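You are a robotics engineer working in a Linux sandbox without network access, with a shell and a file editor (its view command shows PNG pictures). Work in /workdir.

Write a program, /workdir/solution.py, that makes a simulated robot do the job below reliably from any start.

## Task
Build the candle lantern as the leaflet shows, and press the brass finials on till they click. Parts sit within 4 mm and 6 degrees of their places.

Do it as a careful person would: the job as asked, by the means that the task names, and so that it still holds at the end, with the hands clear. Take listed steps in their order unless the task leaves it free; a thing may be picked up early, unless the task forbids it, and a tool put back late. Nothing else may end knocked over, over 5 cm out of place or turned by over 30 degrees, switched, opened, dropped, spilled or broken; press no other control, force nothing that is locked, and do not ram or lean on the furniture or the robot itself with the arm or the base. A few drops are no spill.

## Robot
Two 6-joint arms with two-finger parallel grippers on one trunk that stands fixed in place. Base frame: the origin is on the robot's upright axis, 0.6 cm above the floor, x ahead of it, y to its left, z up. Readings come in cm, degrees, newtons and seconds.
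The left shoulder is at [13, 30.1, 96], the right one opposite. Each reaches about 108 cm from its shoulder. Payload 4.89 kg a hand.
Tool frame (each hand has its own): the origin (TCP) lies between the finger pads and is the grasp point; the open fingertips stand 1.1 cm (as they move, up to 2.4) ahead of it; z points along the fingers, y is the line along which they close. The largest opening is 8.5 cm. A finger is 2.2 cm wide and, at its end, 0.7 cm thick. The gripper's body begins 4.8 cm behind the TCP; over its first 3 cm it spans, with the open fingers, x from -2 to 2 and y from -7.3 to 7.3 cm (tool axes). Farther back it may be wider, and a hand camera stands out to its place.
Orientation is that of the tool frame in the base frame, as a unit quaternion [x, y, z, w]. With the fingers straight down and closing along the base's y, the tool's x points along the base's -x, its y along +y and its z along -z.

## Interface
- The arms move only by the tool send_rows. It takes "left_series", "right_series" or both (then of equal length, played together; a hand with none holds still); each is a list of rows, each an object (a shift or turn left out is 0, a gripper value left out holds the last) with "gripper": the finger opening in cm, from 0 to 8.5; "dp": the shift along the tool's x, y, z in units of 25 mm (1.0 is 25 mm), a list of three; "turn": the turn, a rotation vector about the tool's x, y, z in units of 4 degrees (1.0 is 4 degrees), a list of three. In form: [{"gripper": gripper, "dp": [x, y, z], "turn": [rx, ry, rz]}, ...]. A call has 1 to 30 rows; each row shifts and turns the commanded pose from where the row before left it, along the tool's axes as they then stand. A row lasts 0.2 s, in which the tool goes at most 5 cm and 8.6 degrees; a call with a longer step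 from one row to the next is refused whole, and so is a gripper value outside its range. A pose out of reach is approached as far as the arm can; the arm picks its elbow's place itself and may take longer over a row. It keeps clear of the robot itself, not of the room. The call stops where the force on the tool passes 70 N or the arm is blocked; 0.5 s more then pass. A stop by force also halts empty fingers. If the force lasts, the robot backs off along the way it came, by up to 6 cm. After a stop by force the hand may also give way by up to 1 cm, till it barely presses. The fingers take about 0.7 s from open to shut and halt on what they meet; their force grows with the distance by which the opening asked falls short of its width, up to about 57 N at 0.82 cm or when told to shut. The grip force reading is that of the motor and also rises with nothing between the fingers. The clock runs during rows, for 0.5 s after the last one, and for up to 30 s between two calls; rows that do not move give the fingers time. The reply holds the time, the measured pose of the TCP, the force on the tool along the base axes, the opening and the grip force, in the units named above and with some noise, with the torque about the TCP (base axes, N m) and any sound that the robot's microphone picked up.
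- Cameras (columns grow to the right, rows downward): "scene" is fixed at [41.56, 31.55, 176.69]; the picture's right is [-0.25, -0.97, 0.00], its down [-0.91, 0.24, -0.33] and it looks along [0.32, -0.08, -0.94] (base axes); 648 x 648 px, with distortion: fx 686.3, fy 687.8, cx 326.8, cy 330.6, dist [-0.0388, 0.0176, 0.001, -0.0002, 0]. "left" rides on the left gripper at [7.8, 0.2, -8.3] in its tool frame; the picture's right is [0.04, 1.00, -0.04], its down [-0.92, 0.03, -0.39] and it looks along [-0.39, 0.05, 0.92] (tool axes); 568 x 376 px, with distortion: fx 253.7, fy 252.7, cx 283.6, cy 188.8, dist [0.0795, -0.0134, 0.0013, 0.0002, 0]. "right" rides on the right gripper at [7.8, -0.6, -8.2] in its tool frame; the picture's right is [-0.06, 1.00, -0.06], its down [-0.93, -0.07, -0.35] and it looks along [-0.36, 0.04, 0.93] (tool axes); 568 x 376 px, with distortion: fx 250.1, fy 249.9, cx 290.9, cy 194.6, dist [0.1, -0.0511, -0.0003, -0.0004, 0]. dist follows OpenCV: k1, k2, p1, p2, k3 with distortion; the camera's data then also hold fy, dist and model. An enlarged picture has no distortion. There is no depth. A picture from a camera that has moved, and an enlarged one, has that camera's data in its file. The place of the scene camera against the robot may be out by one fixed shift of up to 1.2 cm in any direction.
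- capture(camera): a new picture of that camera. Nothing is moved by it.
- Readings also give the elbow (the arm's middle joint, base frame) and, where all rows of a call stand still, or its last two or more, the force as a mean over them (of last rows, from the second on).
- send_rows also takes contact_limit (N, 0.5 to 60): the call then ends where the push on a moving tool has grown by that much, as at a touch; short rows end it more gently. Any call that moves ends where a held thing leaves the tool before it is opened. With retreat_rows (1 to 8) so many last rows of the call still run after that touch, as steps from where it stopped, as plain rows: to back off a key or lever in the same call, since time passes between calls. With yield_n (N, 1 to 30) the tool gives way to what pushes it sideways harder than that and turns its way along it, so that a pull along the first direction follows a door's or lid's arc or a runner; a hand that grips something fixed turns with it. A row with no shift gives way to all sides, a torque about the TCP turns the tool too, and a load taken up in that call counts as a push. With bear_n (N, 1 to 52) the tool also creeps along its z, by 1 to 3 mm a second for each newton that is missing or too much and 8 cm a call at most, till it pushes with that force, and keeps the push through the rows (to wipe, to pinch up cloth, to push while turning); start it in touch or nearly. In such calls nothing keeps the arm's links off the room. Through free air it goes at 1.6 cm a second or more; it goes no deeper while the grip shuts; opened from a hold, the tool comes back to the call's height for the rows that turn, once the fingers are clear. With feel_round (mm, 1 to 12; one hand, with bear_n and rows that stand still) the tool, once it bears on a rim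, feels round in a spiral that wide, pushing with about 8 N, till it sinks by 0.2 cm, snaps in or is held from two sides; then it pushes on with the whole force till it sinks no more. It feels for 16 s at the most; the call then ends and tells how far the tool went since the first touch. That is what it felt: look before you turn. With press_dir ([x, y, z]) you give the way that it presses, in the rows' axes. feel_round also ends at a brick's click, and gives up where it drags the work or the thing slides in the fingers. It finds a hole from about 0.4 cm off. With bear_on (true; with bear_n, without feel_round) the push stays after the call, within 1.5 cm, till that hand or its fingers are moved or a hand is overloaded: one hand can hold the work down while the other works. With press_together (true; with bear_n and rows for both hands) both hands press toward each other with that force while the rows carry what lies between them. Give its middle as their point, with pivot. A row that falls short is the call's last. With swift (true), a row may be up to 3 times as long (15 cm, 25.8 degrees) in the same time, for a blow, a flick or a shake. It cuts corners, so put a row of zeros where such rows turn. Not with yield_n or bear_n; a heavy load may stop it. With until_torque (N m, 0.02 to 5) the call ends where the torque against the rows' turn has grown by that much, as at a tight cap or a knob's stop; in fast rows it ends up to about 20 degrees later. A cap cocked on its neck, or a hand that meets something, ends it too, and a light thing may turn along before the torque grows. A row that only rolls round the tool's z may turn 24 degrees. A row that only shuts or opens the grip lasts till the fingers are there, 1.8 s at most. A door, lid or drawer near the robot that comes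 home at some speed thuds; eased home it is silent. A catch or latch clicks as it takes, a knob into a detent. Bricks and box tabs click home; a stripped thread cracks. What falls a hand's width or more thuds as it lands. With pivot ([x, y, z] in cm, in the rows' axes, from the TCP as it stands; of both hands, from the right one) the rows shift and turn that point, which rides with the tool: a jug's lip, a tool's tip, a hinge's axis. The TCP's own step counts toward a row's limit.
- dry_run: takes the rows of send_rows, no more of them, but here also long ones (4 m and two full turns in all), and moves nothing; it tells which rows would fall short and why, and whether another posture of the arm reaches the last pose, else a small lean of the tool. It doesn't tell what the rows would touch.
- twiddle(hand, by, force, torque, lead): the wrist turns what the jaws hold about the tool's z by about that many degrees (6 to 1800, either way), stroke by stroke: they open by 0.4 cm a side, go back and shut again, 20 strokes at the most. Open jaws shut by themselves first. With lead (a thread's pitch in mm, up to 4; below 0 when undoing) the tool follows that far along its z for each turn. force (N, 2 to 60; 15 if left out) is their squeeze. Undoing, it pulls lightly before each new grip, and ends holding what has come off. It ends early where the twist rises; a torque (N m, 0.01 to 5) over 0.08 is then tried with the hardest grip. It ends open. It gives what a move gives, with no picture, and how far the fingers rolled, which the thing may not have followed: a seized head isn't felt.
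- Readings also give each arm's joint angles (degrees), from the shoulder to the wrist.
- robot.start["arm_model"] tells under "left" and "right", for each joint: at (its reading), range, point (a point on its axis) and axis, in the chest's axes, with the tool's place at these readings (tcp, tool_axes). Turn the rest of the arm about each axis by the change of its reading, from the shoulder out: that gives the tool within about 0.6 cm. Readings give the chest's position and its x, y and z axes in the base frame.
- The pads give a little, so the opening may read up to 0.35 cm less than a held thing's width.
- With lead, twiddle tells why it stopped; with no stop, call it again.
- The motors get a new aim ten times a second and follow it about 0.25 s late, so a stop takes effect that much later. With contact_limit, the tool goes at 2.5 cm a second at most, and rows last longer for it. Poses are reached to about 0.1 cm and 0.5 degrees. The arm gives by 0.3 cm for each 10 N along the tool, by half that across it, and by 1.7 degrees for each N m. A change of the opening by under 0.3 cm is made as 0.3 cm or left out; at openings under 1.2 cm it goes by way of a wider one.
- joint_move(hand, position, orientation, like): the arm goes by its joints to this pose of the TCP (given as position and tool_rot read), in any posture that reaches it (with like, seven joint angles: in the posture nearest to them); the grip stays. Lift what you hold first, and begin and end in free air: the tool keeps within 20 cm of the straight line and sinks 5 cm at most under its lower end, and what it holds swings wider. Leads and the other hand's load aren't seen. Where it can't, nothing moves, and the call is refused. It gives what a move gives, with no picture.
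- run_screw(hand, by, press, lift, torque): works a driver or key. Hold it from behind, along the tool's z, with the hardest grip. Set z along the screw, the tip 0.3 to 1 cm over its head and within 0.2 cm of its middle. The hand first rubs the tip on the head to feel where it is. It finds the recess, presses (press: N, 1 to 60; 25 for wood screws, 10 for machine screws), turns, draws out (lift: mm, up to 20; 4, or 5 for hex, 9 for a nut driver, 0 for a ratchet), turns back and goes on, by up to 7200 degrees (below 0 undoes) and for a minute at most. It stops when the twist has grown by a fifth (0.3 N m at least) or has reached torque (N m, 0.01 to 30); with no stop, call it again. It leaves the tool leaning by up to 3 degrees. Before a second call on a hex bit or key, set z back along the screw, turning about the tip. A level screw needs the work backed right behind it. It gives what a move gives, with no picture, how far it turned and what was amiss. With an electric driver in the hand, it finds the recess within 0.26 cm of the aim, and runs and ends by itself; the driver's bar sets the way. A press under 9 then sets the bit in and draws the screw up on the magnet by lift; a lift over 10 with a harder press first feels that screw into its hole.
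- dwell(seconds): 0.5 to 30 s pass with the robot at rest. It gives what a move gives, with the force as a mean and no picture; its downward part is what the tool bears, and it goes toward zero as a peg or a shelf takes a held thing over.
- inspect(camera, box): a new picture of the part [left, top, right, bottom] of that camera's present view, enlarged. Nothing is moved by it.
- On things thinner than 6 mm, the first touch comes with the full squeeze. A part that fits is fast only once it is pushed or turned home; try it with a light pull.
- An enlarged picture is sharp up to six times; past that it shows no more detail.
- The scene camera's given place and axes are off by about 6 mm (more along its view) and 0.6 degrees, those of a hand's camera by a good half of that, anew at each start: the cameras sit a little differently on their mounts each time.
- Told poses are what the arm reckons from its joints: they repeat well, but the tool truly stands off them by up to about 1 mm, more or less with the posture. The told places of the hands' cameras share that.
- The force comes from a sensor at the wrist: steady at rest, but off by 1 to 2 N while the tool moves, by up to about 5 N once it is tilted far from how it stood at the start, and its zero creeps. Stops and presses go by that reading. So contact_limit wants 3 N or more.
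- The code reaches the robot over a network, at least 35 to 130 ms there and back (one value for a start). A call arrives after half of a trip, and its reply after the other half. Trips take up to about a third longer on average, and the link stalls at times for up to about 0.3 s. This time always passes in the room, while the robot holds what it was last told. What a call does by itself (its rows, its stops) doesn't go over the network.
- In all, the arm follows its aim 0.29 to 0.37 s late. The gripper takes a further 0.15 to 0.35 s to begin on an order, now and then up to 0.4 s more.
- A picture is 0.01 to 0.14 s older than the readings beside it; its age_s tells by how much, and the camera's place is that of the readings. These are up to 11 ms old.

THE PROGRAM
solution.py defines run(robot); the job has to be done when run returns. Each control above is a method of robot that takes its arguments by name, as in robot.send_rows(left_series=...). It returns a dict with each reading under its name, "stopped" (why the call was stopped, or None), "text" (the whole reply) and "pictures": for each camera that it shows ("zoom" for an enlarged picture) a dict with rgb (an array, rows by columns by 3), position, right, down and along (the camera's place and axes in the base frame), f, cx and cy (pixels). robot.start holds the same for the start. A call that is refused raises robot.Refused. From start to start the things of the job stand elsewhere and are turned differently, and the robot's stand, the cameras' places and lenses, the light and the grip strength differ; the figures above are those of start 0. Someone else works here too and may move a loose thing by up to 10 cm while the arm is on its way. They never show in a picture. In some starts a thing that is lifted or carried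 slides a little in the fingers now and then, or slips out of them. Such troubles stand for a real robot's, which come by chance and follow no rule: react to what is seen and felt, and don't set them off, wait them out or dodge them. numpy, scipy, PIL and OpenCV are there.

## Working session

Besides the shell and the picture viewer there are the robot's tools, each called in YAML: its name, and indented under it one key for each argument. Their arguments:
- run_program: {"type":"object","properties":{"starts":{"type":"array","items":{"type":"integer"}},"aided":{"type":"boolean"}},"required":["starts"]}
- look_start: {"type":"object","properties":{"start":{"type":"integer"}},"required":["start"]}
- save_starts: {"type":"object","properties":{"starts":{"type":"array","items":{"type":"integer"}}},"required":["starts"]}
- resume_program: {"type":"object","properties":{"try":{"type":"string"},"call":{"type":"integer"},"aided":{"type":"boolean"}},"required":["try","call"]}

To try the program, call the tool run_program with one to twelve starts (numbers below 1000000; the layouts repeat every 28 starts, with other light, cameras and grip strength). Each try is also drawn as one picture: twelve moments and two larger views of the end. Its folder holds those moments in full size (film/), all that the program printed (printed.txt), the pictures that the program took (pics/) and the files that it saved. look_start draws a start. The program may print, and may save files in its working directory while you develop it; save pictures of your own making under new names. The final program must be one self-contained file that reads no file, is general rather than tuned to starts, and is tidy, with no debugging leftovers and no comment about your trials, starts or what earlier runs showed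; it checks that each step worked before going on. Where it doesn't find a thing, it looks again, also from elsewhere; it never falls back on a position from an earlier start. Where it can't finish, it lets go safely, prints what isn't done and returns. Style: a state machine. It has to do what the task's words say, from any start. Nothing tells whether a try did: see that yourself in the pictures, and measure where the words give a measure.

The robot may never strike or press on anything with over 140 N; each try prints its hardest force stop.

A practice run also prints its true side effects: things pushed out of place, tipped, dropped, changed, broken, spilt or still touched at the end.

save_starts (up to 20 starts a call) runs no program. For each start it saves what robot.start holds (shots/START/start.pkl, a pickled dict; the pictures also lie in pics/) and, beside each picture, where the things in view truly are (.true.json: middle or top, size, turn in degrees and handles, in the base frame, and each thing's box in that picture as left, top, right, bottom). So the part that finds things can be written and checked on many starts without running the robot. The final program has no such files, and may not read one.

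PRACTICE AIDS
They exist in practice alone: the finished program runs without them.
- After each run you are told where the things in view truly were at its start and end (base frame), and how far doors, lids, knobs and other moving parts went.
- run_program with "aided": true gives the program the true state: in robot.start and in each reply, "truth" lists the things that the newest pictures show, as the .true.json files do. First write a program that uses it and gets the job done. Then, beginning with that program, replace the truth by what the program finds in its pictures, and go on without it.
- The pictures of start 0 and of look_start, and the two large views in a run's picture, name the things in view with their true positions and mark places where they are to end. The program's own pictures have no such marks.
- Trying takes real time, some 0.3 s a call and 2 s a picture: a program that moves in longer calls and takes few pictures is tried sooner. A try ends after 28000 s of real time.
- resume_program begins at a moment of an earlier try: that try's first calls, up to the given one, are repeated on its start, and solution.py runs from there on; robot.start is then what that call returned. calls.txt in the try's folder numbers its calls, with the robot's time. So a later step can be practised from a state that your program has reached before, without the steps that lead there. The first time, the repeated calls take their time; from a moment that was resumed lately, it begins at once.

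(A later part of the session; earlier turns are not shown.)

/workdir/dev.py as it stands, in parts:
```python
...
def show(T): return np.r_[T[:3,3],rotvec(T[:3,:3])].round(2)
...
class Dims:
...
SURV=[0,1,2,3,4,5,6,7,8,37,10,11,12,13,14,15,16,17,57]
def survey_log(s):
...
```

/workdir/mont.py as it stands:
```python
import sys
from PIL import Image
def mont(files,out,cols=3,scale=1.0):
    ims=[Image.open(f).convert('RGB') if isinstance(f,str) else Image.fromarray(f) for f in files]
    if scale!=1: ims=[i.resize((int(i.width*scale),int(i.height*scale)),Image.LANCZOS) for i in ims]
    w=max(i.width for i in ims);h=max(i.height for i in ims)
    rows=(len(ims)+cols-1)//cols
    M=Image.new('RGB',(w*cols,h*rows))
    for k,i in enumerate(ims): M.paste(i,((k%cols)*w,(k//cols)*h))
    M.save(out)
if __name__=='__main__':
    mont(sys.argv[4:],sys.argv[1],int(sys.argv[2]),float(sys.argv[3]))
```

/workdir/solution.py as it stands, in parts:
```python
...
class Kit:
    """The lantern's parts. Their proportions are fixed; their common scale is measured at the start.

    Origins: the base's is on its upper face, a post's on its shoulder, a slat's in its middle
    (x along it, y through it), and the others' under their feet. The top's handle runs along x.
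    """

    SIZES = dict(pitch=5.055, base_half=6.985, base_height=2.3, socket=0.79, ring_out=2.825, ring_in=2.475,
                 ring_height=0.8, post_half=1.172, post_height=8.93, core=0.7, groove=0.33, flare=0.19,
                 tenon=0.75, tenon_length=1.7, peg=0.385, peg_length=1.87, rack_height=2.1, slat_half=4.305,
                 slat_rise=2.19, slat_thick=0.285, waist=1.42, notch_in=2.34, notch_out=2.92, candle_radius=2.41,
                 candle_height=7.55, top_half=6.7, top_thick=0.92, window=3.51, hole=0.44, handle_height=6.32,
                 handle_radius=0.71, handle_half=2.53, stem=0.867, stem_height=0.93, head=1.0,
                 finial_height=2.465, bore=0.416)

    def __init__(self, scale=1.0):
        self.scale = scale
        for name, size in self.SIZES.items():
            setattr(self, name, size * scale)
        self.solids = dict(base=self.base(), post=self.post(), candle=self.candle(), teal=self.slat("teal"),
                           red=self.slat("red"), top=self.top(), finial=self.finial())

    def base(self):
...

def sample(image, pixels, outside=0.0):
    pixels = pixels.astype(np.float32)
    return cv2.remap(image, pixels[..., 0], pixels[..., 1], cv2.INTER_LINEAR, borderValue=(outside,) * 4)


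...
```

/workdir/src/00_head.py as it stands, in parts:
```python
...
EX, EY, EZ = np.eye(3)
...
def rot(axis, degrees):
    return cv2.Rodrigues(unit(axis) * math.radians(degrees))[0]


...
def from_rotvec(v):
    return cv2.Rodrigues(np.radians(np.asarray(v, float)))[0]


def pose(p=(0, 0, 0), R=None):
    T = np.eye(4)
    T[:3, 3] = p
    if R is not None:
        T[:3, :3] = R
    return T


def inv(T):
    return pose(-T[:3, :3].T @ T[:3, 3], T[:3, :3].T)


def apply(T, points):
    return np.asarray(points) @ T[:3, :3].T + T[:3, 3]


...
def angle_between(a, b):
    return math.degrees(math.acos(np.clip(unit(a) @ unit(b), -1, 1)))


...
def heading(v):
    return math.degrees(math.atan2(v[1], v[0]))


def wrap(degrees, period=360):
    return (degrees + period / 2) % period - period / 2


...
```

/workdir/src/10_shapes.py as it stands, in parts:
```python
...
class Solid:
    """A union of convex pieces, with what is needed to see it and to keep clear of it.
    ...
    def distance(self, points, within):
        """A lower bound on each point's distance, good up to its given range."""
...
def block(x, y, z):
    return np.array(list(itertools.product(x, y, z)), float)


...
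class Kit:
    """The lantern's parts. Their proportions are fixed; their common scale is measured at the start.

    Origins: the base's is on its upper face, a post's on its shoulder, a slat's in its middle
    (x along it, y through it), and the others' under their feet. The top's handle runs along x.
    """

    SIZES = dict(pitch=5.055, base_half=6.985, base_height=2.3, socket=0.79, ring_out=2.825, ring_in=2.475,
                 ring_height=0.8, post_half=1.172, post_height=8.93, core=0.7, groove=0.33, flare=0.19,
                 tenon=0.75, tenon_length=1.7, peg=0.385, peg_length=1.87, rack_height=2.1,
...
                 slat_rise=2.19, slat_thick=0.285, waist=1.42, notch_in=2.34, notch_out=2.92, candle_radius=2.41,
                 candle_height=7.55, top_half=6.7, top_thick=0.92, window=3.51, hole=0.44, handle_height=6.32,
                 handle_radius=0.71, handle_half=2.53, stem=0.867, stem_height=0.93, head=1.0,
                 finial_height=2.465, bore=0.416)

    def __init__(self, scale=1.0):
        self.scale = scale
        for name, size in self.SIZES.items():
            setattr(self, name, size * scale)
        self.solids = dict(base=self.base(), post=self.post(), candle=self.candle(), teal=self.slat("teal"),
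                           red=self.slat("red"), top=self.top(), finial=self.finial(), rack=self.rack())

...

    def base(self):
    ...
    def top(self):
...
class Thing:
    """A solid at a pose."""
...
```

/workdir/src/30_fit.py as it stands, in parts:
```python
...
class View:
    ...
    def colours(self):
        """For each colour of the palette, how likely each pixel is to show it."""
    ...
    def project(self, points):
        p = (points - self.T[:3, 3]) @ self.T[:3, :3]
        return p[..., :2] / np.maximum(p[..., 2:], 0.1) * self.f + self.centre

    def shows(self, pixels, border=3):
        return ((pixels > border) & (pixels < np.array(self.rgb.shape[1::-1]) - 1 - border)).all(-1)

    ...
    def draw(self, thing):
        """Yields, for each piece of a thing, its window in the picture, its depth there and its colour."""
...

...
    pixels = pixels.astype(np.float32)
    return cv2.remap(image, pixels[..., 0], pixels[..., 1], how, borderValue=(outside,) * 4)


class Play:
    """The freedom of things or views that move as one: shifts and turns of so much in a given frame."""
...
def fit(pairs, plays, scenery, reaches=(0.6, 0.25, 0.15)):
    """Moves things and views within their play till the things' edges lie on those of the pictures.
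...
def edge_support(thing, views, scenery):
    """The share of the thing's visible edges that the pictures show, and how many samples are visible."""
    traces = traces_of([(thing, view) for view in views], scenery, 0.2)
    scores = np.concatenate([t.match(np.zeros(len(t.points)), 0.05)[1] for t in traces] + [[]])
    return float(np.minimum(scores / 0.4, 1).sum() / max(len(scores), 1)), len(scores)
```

View /workdir/tmp/a.png

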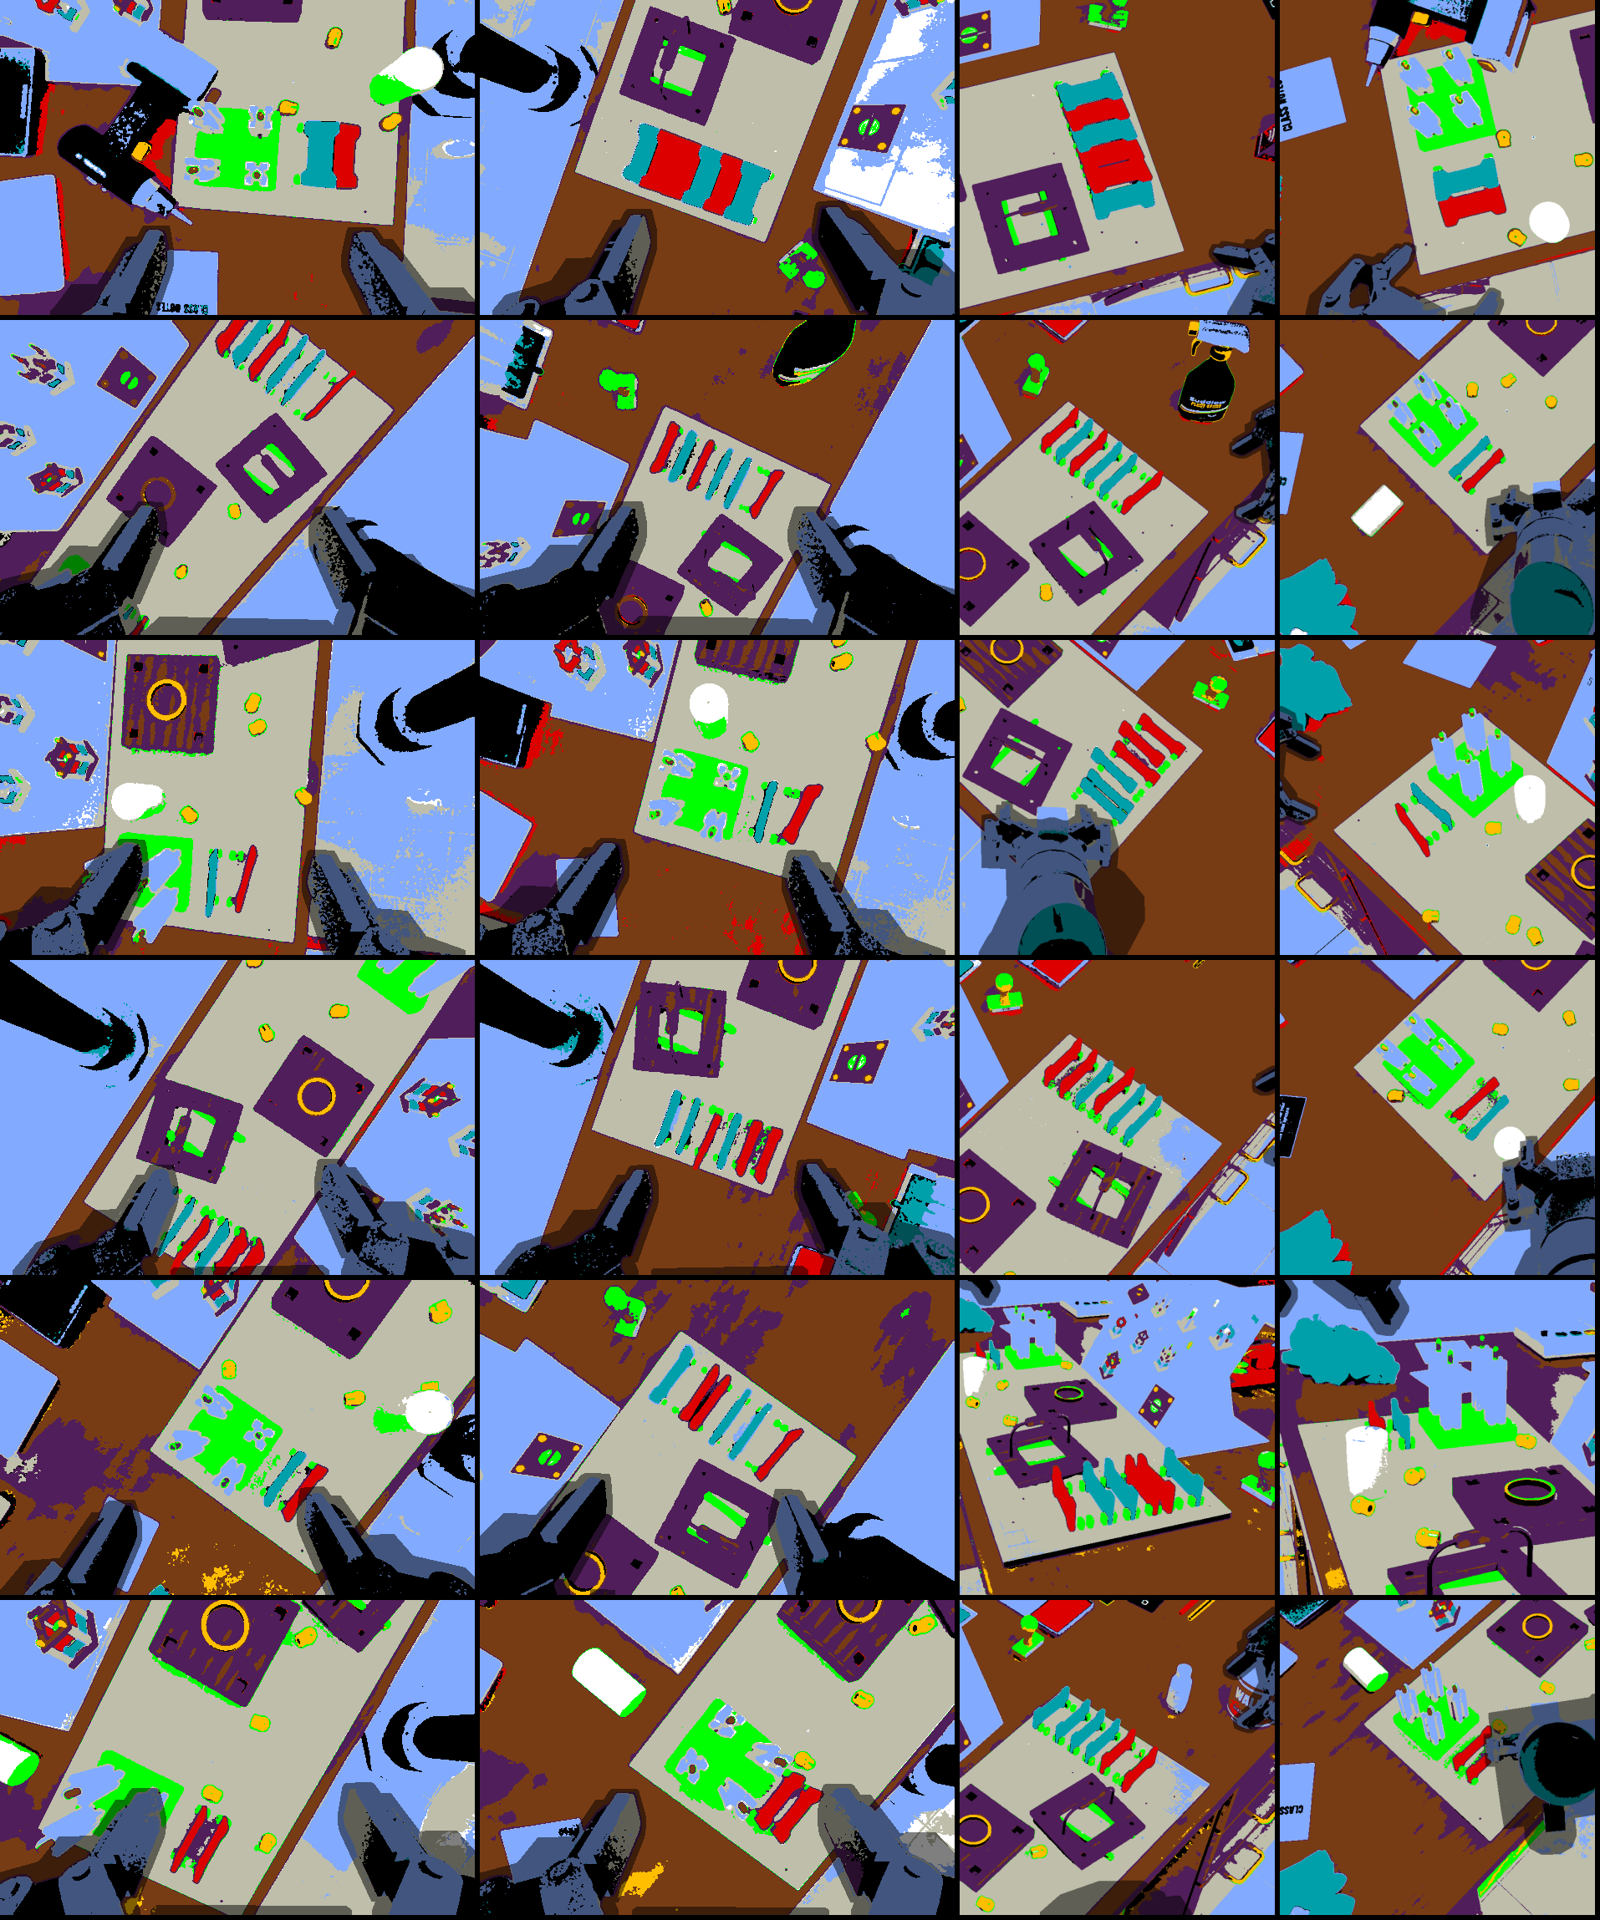

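```bash
cd /workdir && python3 - <<'EOF'
s=open('src/10_shapes.py').read()
s=s.replace("rack_height=2.1, slat_half=4.305,","rack_height=2.1,\n                 rack_long=4.9, rack_wide=4.6, slat_half=4.305,")
s=s.replace('''top=self.top(), finial=self.finial())
''','''top=self.top(), finial=self.finial(), rack=self.rack())

    def rack(self):
        return Solid([(block((-self.rack_long, self.rack_long), (-self.rack_wide, self.rack_wide),
                             (0, self.rack_height)), "pine")], spacing=0.4)
''')
open('src/10_shapes.py','w').write(s)
EOF
cat > src/60_survey.py <<'EOF'

# ---------------------------------------------------------------- finding the parts

MAT_THICKNESS = 1.1
ON_MAT, ON_DESK = ((-23, 10), (-36, 36)), ((-25, 24), (-52, 52))

# The ways in which each kind of thing can rest, the usual one first:
# its turn about y, the range of its tilt about x, and the range of its lowest point's height over the mat.
SLAT_RESTS = [(0, (0, 0), (0, 0)), (0, (35, 90), (0, 2.2)), (0, (90, 90), (-MAT_THICKNESS, 0)), (0, (0, 40), (0, 1)),
              (90, (0, 0), (0, 0))]
RESTS = dict(top=[(0, (0, 0), (0, 1)), (0, (-25, 25), (0, 1)), (0, (-140, 140), (0, 0))],
             candle=[(0, (0, 0), (-MAT_THICKNESS, 0)), (0, (90, 90), (-MAT_THICKNESS, 0)), (0, (50, 90), (0, 3.2))],
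             rack=[(0, (0, 0), (0, 0))],
             post=[(0, (0, 0), (0.4, 0.4)), (0, (90, 90), (-MAT_THICKNESS, 0)), (0, (30, 130), (0, 2.5))],
             teal=SLAT_RESTS, red=SLAT_RESTS,
             finial=[(0, (83, 90), (0, 0)), (0, (0, 0), (0, 0)), (0, (70, 110), (-MAT_THICKNESS, 2.5))])


def spins(axis, degrees):
    return Rotation.from_rotvec(np.outer(degrees, axis), degrees=True).as_matrix()


def liking(view, colour):
    """From 1 where a pixel shows this colour down to -1 where it shows the bare ground."""
    shown = view.colours
    if colour not in shown:
        return np.ones_like(shown["mat"])
    if colour == "wax":
        return shown["wax"] + 0.3 * shown["pine"] - 0.3 * shown["mat"] - shown["desk"] - 0.3 * shown["wood"]
    ground = shown["mat"] + (-0.5 if colour == "wood" else 1) * shown["desk"]
    return 1.25 * shown[colour] - 0.75 * ground - 0.25


class Survey:
    """Explains the colours in several views by things, and searches for a further thing in what is left."""

    def __init__(self, cell, views, known):
        self.cell, self.views = cell, views
        self.random = np.random.default_rng(len(views))
        self.liking = functools.cache(liking)
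        self.begin(known)

    def begin(self, known):
        self.known = []
        self.depths = [np.where(view.screened, 0, 1e3).astype(np.float32) for view in self.views]
        self.claims = [np.zeros_like(depth) for depth in self.depths]
        for thing in known:
            self.claim(thing)

    def claim(self, thing):
        self.known.append(thing)
        for view, depths, claims in zip(self.views, self.depths, self.claims):
            for window, depth, colour in view.draw(thing) if thing.kind != "desk" else ():
                front = depth < depths[window]
                depths[window][front] = depth[front]
                claims[window][front] = self.liking(view, colour)[window][front].clip(0, 1)

    def totals(self, maps, R, p, skin):
        """For poses R, p of some skin samples: the maps summed over what is seen of them, and that area."""
        total, area = np.zeros(len(p)), np.zeros(len(p))
        R = R.astype(np.float32).transpose(0, 2, 1)
        points = skin[:, :3].astype(np.float32) @ R + p[:, None].astype(np.float32)
        normals = skin[:, 3:].astype(np.float32) @ R
        for view, depths, values in zip(self.views, self.depths, maps):
            T = view.T.astype(np.float32)
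            rows = view.shows(view.project(p), -40)
            if rows.any():
                rays = points[rows] - T[:3, 3]
                local = rays @ T[:3, :3]
                pixels = local[..., :2] / local[..., 2:].clip(0.1) * view.f + view.centre.astype(np.float32)
                weight = (-np.einsum("nkd,nkd->nk", rays, normals[rows]) / np.linalg.norm(rays[:, :1], axis=2)).clip(0)
                weight *= local[..., 2] < sample(depths, pixels, how=cv2.INTER_NEAREST) + 0.1
                total[rows] += (weight * sample(values, pixels)).sum(1)
                area[rows] += weight.sum(1)
        return total / len(skin), area / len(skin)

    def seeds(self, gains, heights, region):
        """Points within the region that show unexplained colour from most sides."""
        points = [np.zeros((0, 3))]
        for view, gain, depths in zip(self.views, gains, self.depths):
            pixels = np.argwhere((gain > 0.5) & (depths > 0))[:, ::-1]
            pixels = pixels[self.random.permutation(len(pixels))[:4000]]
            rays = np.column_stack([pixels - view.centre, np.full(len(pixels), view.f)]) @ view.T[:3, :3].T
            drop = self.cell.table + self.random.uniform(*heights, len(rays)) - view.T[2, 3]
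            points.append(view.T[:3, 3] + rays * (drop / rays[:, 2])[:, None])
        points = np.vstack(points)
        local = apply(inv(self.cell.mat), points)[:, :2]
        points = points[((local > np.array(region)[:, 0]) & (local < np.array(region)[:, 1])).all(1)][:30000]
        if len(points) < 20:
            return points[:0]
        votes = sum(sample(gain * (depths > 0), view.project(points)[None])[0]
                    for view, gain, depths in zip(self.views, gains, self.depths))
        return points[votes >= min(np.percentile(votes, 75), 0.6 * votes.max())]

    def search(self, kind, rest, region, shunned=()):
        """The thing of this kind, resting in this way, that explains most of what is left; or None."""
        solid, random = self.cell.kit.solids[kind], self.random
        colour = solid.colours[0]
        turn, tilts, lifts = rest
        gains = [self.liking(view, colour) - claims for view, claims in zip(self.views, self.claims)]
        skin = solid.skin[solid.skin_colour == colour] - np.r_[solid.centre, 0, 0, 0]
        skin = skin[random.permutation(len(skin))]
        corners = solid.vertices[ConvexHull(solid.vertices).vertices] - solid.centre
        tallest = max(np.ptp(corners @ (rot(EX, tilt) @ rot(EY, turn))[2]) for tilt in tilts)
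        seeds = self.seeds(gains, (lifts[0], lifts[1] + tallest), region)
        for thing in shunned:
            seeds = seeds[thing.solid.distance(apply(inv(thing.T), seeds), 1.5) > 1.5]
        if not len(seeds):
            return None

        def poses(tries):
            R = spins(EZ, tries[:, 2]) @ spins(EX, tries[:, 3]) @ rot(EY, turn)
            return R, np.column_stack([tries[:, :2], self.cell.table + tries[:, 4] - (R[:, 2] @ corners.T).min(1)])

        low, high = np.array([(-1e3, 1e3), (-1e3, 1e3), (-1e3, 1e3), tilts, lifts]).T
        tries = random.uniform(low, high, (2000, 5))
        spots = np.einsum("nij,nj->ni", poses(tries)[0], skin[random.integers(len(skin), size=len(tries)), :3])
        tries[:, :2] = (seeds[random.integers(len(seeds), size=len(tries))] - 0.7 * spots)[:, :2]
        strides = np.array([1, 1, 60 / solid.radius, 25, 0.7])
        for size in (0.9, 0.7, 0.5, 0.4, 0.3, 0.2, 0.15, 0.1, 0.07, 0.05):
            R, p = poses(tries)
            gain, _ = self.totals(gains, R, p, skin[:round(36 / size ** 0.6)])
            for thing in shunned:
                gain[np.linalg.norm(p - thing.middle, axis=1) < 1.2] = -1
            order = np.argsort(-gain)
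            elite = tries[order[:round(6 + 40 * size)]]
            steps = random.normal(size=(220, 5)) * strides * size * random.choice([0.3, 1], (220, 5))
            steps[:, 2] += 180 * (random.random(220) < 0.08)
            tries = np.vstack([elite, elite[random.integers(len(elite), size=220)] + steps]).clip(low, high)
        best = order[0]
        return Thing(solid, pose(p[best] - R[best] @ solid.centre, R[best]), kind)

    def merits(self, thing):
        """How well an unclaimed thing's colour fits what is seen of it, and how much of that only it explains."""
        colour = thing.solid.colours[0]
        skin = thing.solid.skin[thing.solid.skin_colour == colour]
        maps = [self.liking(view, colour) for view in self.views]
        fits, area = self.totals(maps, thing.T[None, :3, :3], thing.T[None, :3, 3], skin)
        taken, _ = self.totals(self.claims, thing.T[None, :3, :3], thing.T[None, :3, 3], skin)
        return float(fits[0] / (area[0] + 0.01)), float((fits[0] - taken[0]) / (area[0] + 0.01))
EOF
python3 - <<'EOF'
s=open('/workdir/src/30_fit.py').read()
s=s.replace('''def sample(image, pixels, outside=0.0):''','''def sample(image, pixels, outside=0.0, how=cv2.INTER_LINEAR):''').replace("pixels[..., 1], cv2.INTER_LINEAR, border","pixels[..., 1], how, border")
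open('/workdir/src/30_fit.py','w').write(s)
EOF
cat > tmp/t.py <<'EOF'
from dev import *
# leaflet + rack dims
def board(w,h): return Solid([(block((-w/2,w/2),(0,h),(-0.2,0)),"")],spacing=0.8)
for s in SURV:
    cell,V=survey_log(s);t=np.radians(55)
    up=np.array([np.cos(t),0,np.sin(t)]);F=cell.mat@pose((12.5,1,-0.8),np.column_stack([-EY,up,np.cross(-EY,up)]))
    L=Thing(board(42,29.7),F);vs=V['all']+V['leaflet']+V['tile'][1:2]
    fit([(L,v) for v in vs],[Play([L],(2,2,0.3),(0,3,1.5),pose(F[:3,3],cell.mat[:3,:3]))],[cell.base],(4,1.5,.6,.3))
    M=inv(cell.mat)@L.T
    views=V['survey']+V['tile'];t0=time.time()
    S=Survey(cell,views,[cell.base,L]);t1=time.time()
    r=S.search('rack',RESTS['rack'][0],ON_MAT);t2=time.time()
    if abs(wrap(heading((inv(cell.mat)@r.T)[:3,0]),180))>45: r.T=r.T@pose(R=rot(EZ,90))
    Kit.SIZES.update(rack_long=4.9,rack_wide=4.6,rack_height=2.1)
    d=Dims([r],'rack',['rack_long','rack_wide','rack_height'],cell.kit.scale)
    fit([(r,v) for v in views],[Play([r],(.4,.4,0),(0,0,4)),d],[cell.base],(.6,.3,.2,.15))
    print(s,M[:3,3].round(1),round(heading(-M[:3,2]),1),round(90-angle_between(M[:3,1],EZ),1),[round(edge_support(L,[v],[])[0],2) for v in vs],show(inv(cell.mat)@r.T),d,np.round(S.merits(r),2),round(t1-t0,1),round(t2-t1,1))
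EOF
./py tmp/t.py
```

```text
0 [12.2 -1.6  0.1] -0.1 58.4 [1.0, 0.73, 0.54, 0.97, 0.97] [ 0.27 25.39  0.    0.    0.   12.83] rack_long=5.042, rack_wide=4.700, rack_height=2.141 [0.25 0.25] 0.5 0.1
1 [14.6  3.6 -0.9] -0.1 56.8 [0.61, 0.34, 0.43, 0.66, 0.85] [   0.14   25.68    0.     -0.     -0.   -179.96] rack_long=5.054, rack_wide=4.823, rack_height=2.033 [0.41 0.41] 0.5 0.1
2 [11.1  0.  -0.1] -0.1 58.4 [1.0, 0.79, 0.7, 0.96, 0.98] [  0.24  26.34   0.     0.     0.   179.98] rack_long=5.062, rack_wide=4.610, rack_height=2.074 [0.41 0.41] 0.4 0.1
3 [11.7 -1.5 -0.3] 0.3 58.3 [0.99, 0.73, 0.78, 0.9, 1.0] [ 0.25 26.26  0.    0.    0.    0.11] rack_long=5.068, rack_wide=4.619, rack_height=2.029 [0.33 0.33] 0.4 0.1
4 [11.2 -0.2  0.2] -0.0 58.6 [0.99, 0.83, 0.59, 0.97, 0.95] [  0.94  25.91   0.     0.     0.   147.55] rack_long=5.119, rack_wide=4.742, rack_height=1.981 [0.28 0.28] 0.4 0.1
5 [12.3  1.3 -0.9] -0.9 61.1 [0.78, 0.91, 0.9, 0.73, 0.91] [   0.23   24.94    0.     -0.     -0.   -179.89] rack_long=5.056, rack_wide=4.629, rack_height=2.084 [0.42 0.42] 0.4 0.1
6 [11.9 -0.9 -0.6] -0.9 58.0 [0.91, 0.83, 0.87, 0.81, 0.96] [   0.14   24.9     0.     -0.     -0.   -179.97] rack_long=4.960, rack_wide=4.673, rack_height=2.016 [0.41 0.41] 0.4 0.1
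7 [11.3 -0.1 -0.4] -0.0 57.8 [0.98, 0.65, 0.86, 0.91, 1.0] [ -0.59  26.86   0.     0.     0.   147.78] rack_long=4.881, rack_wide=4.353, rack_height=2.029 [0.29 0.29] 0.4 0.1
8 [11.1 -0.2 -0.1] 0.0 58.7 [1.0, 0.8, 0.71, 0.97, 0.95] [ -0.63  26.56   0.     0.     0.   179.79] rack_long=4.767, rack_wide=4.681, rack_height=1.482 [0.35 0.35] 0.4 0.1
37 [11.3 -0.1 -0.8] 0.2 59.9 [0.87, 0.82, 0.87, 0.8, 0.96] [  -0.79   26.6     0.     -0.     -0.   -151.86] rack_long=4.786, rack_wide=4.700, rack_height=1.892 [0.38 0.38] 0.4 0.1
10 [12.2 -1.8  0.1] -0.0 58.4 [1.0, 0.72, 0.68, 0.98, 0.96] [  0.05  25.07   0.     0.     0.   179.99] rack_long=4.901, rack_wide=4.376, rack_height=2.134 [0.38 0.38] 0.4 0.1
11 [12.3 -1.7  0.1] -0.0 58.6 [1.0, 0.69, 0.56, 0.97, 1.0] [-0.41 24.63  0.    0.    0.   -8.81] rack_long=4.989, rack_wide=4.469, rack_height=2.019 [0.38 0.38] 0.3 0.1
12 [12.3 -2.9 -0.5] -1.1 58.7 [0.99, 0.69, 0.9, 0.94, 0.99] [ 0.24 24.58  0.    0.    0.   -0.06] rack_long=5.044, rack_wide=4.712, rack_height=1.945 [0.43 0.43] 0.3 0.1
13 [11.6 -0.6  0.2] -0.0 58.3 [0.99, 0.8, 0.53, 0.94, 1.0] [-0.05 26.52  0.    0.    0.   10.39] rack_long=4.845, rack_wide=4.612, rack_height=2.230 [0.38 0.38] 0.4 0.1
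14 [11.6 -1.6 -0. ] -0.5 58.3 [0.99, 0.68, 0.73, 0.96, 0.98] [  -0.91   24.99    0.     -0.     -0.   -179.86] rack_long=4.803, rack_wide=4.650, rack_height=2.234 [0.36 0.36] 0.4 0.1
15 [12.2 -0.5 -0.4] 0.9 57.9 [0.96, 0.73, 0.9, 0.87, 1.0] [   0.84   24.32    0.     -0.     -0.   -145.34] rack_long=4.707, rack_wide=4.560, rack_height=2.178 [0.21 0.21] 0.4 0.1
16 [11.8 -1.   0.2] -0.1 58.4 [0.99, 0.72, 0.4, 0.92, 0.99] [  -0.09   26.33    0.     -0.     -0.   -165.03] rack_long=4.617, rack_wide=4.566, rack_height=1.902 [0.33 0.33] 0.4 0.1
17 [11.4 -1.7 -0.1] 0.1 58.7 [1.0, 0.73, 0.74, 0.98, 0.98] [  -0.23   27.15    0.     -0.     -0.   -136.  ] rack_long=4.979, rack_wide=4.597, rack_height=2.218 [0.22 0.22] 0.4 0.1
57 [14.6  3.8 -0.9] -0.2 56.4 [0.65, 0.31, 0.41, 0.66, 0.85] [   0.08   25.58    0.     -0.     -0.   -179.94] rack_long=5.041, rack_wide=4.743, rack_height=2.134 [0.4 0.4] 0.4 0.1
```

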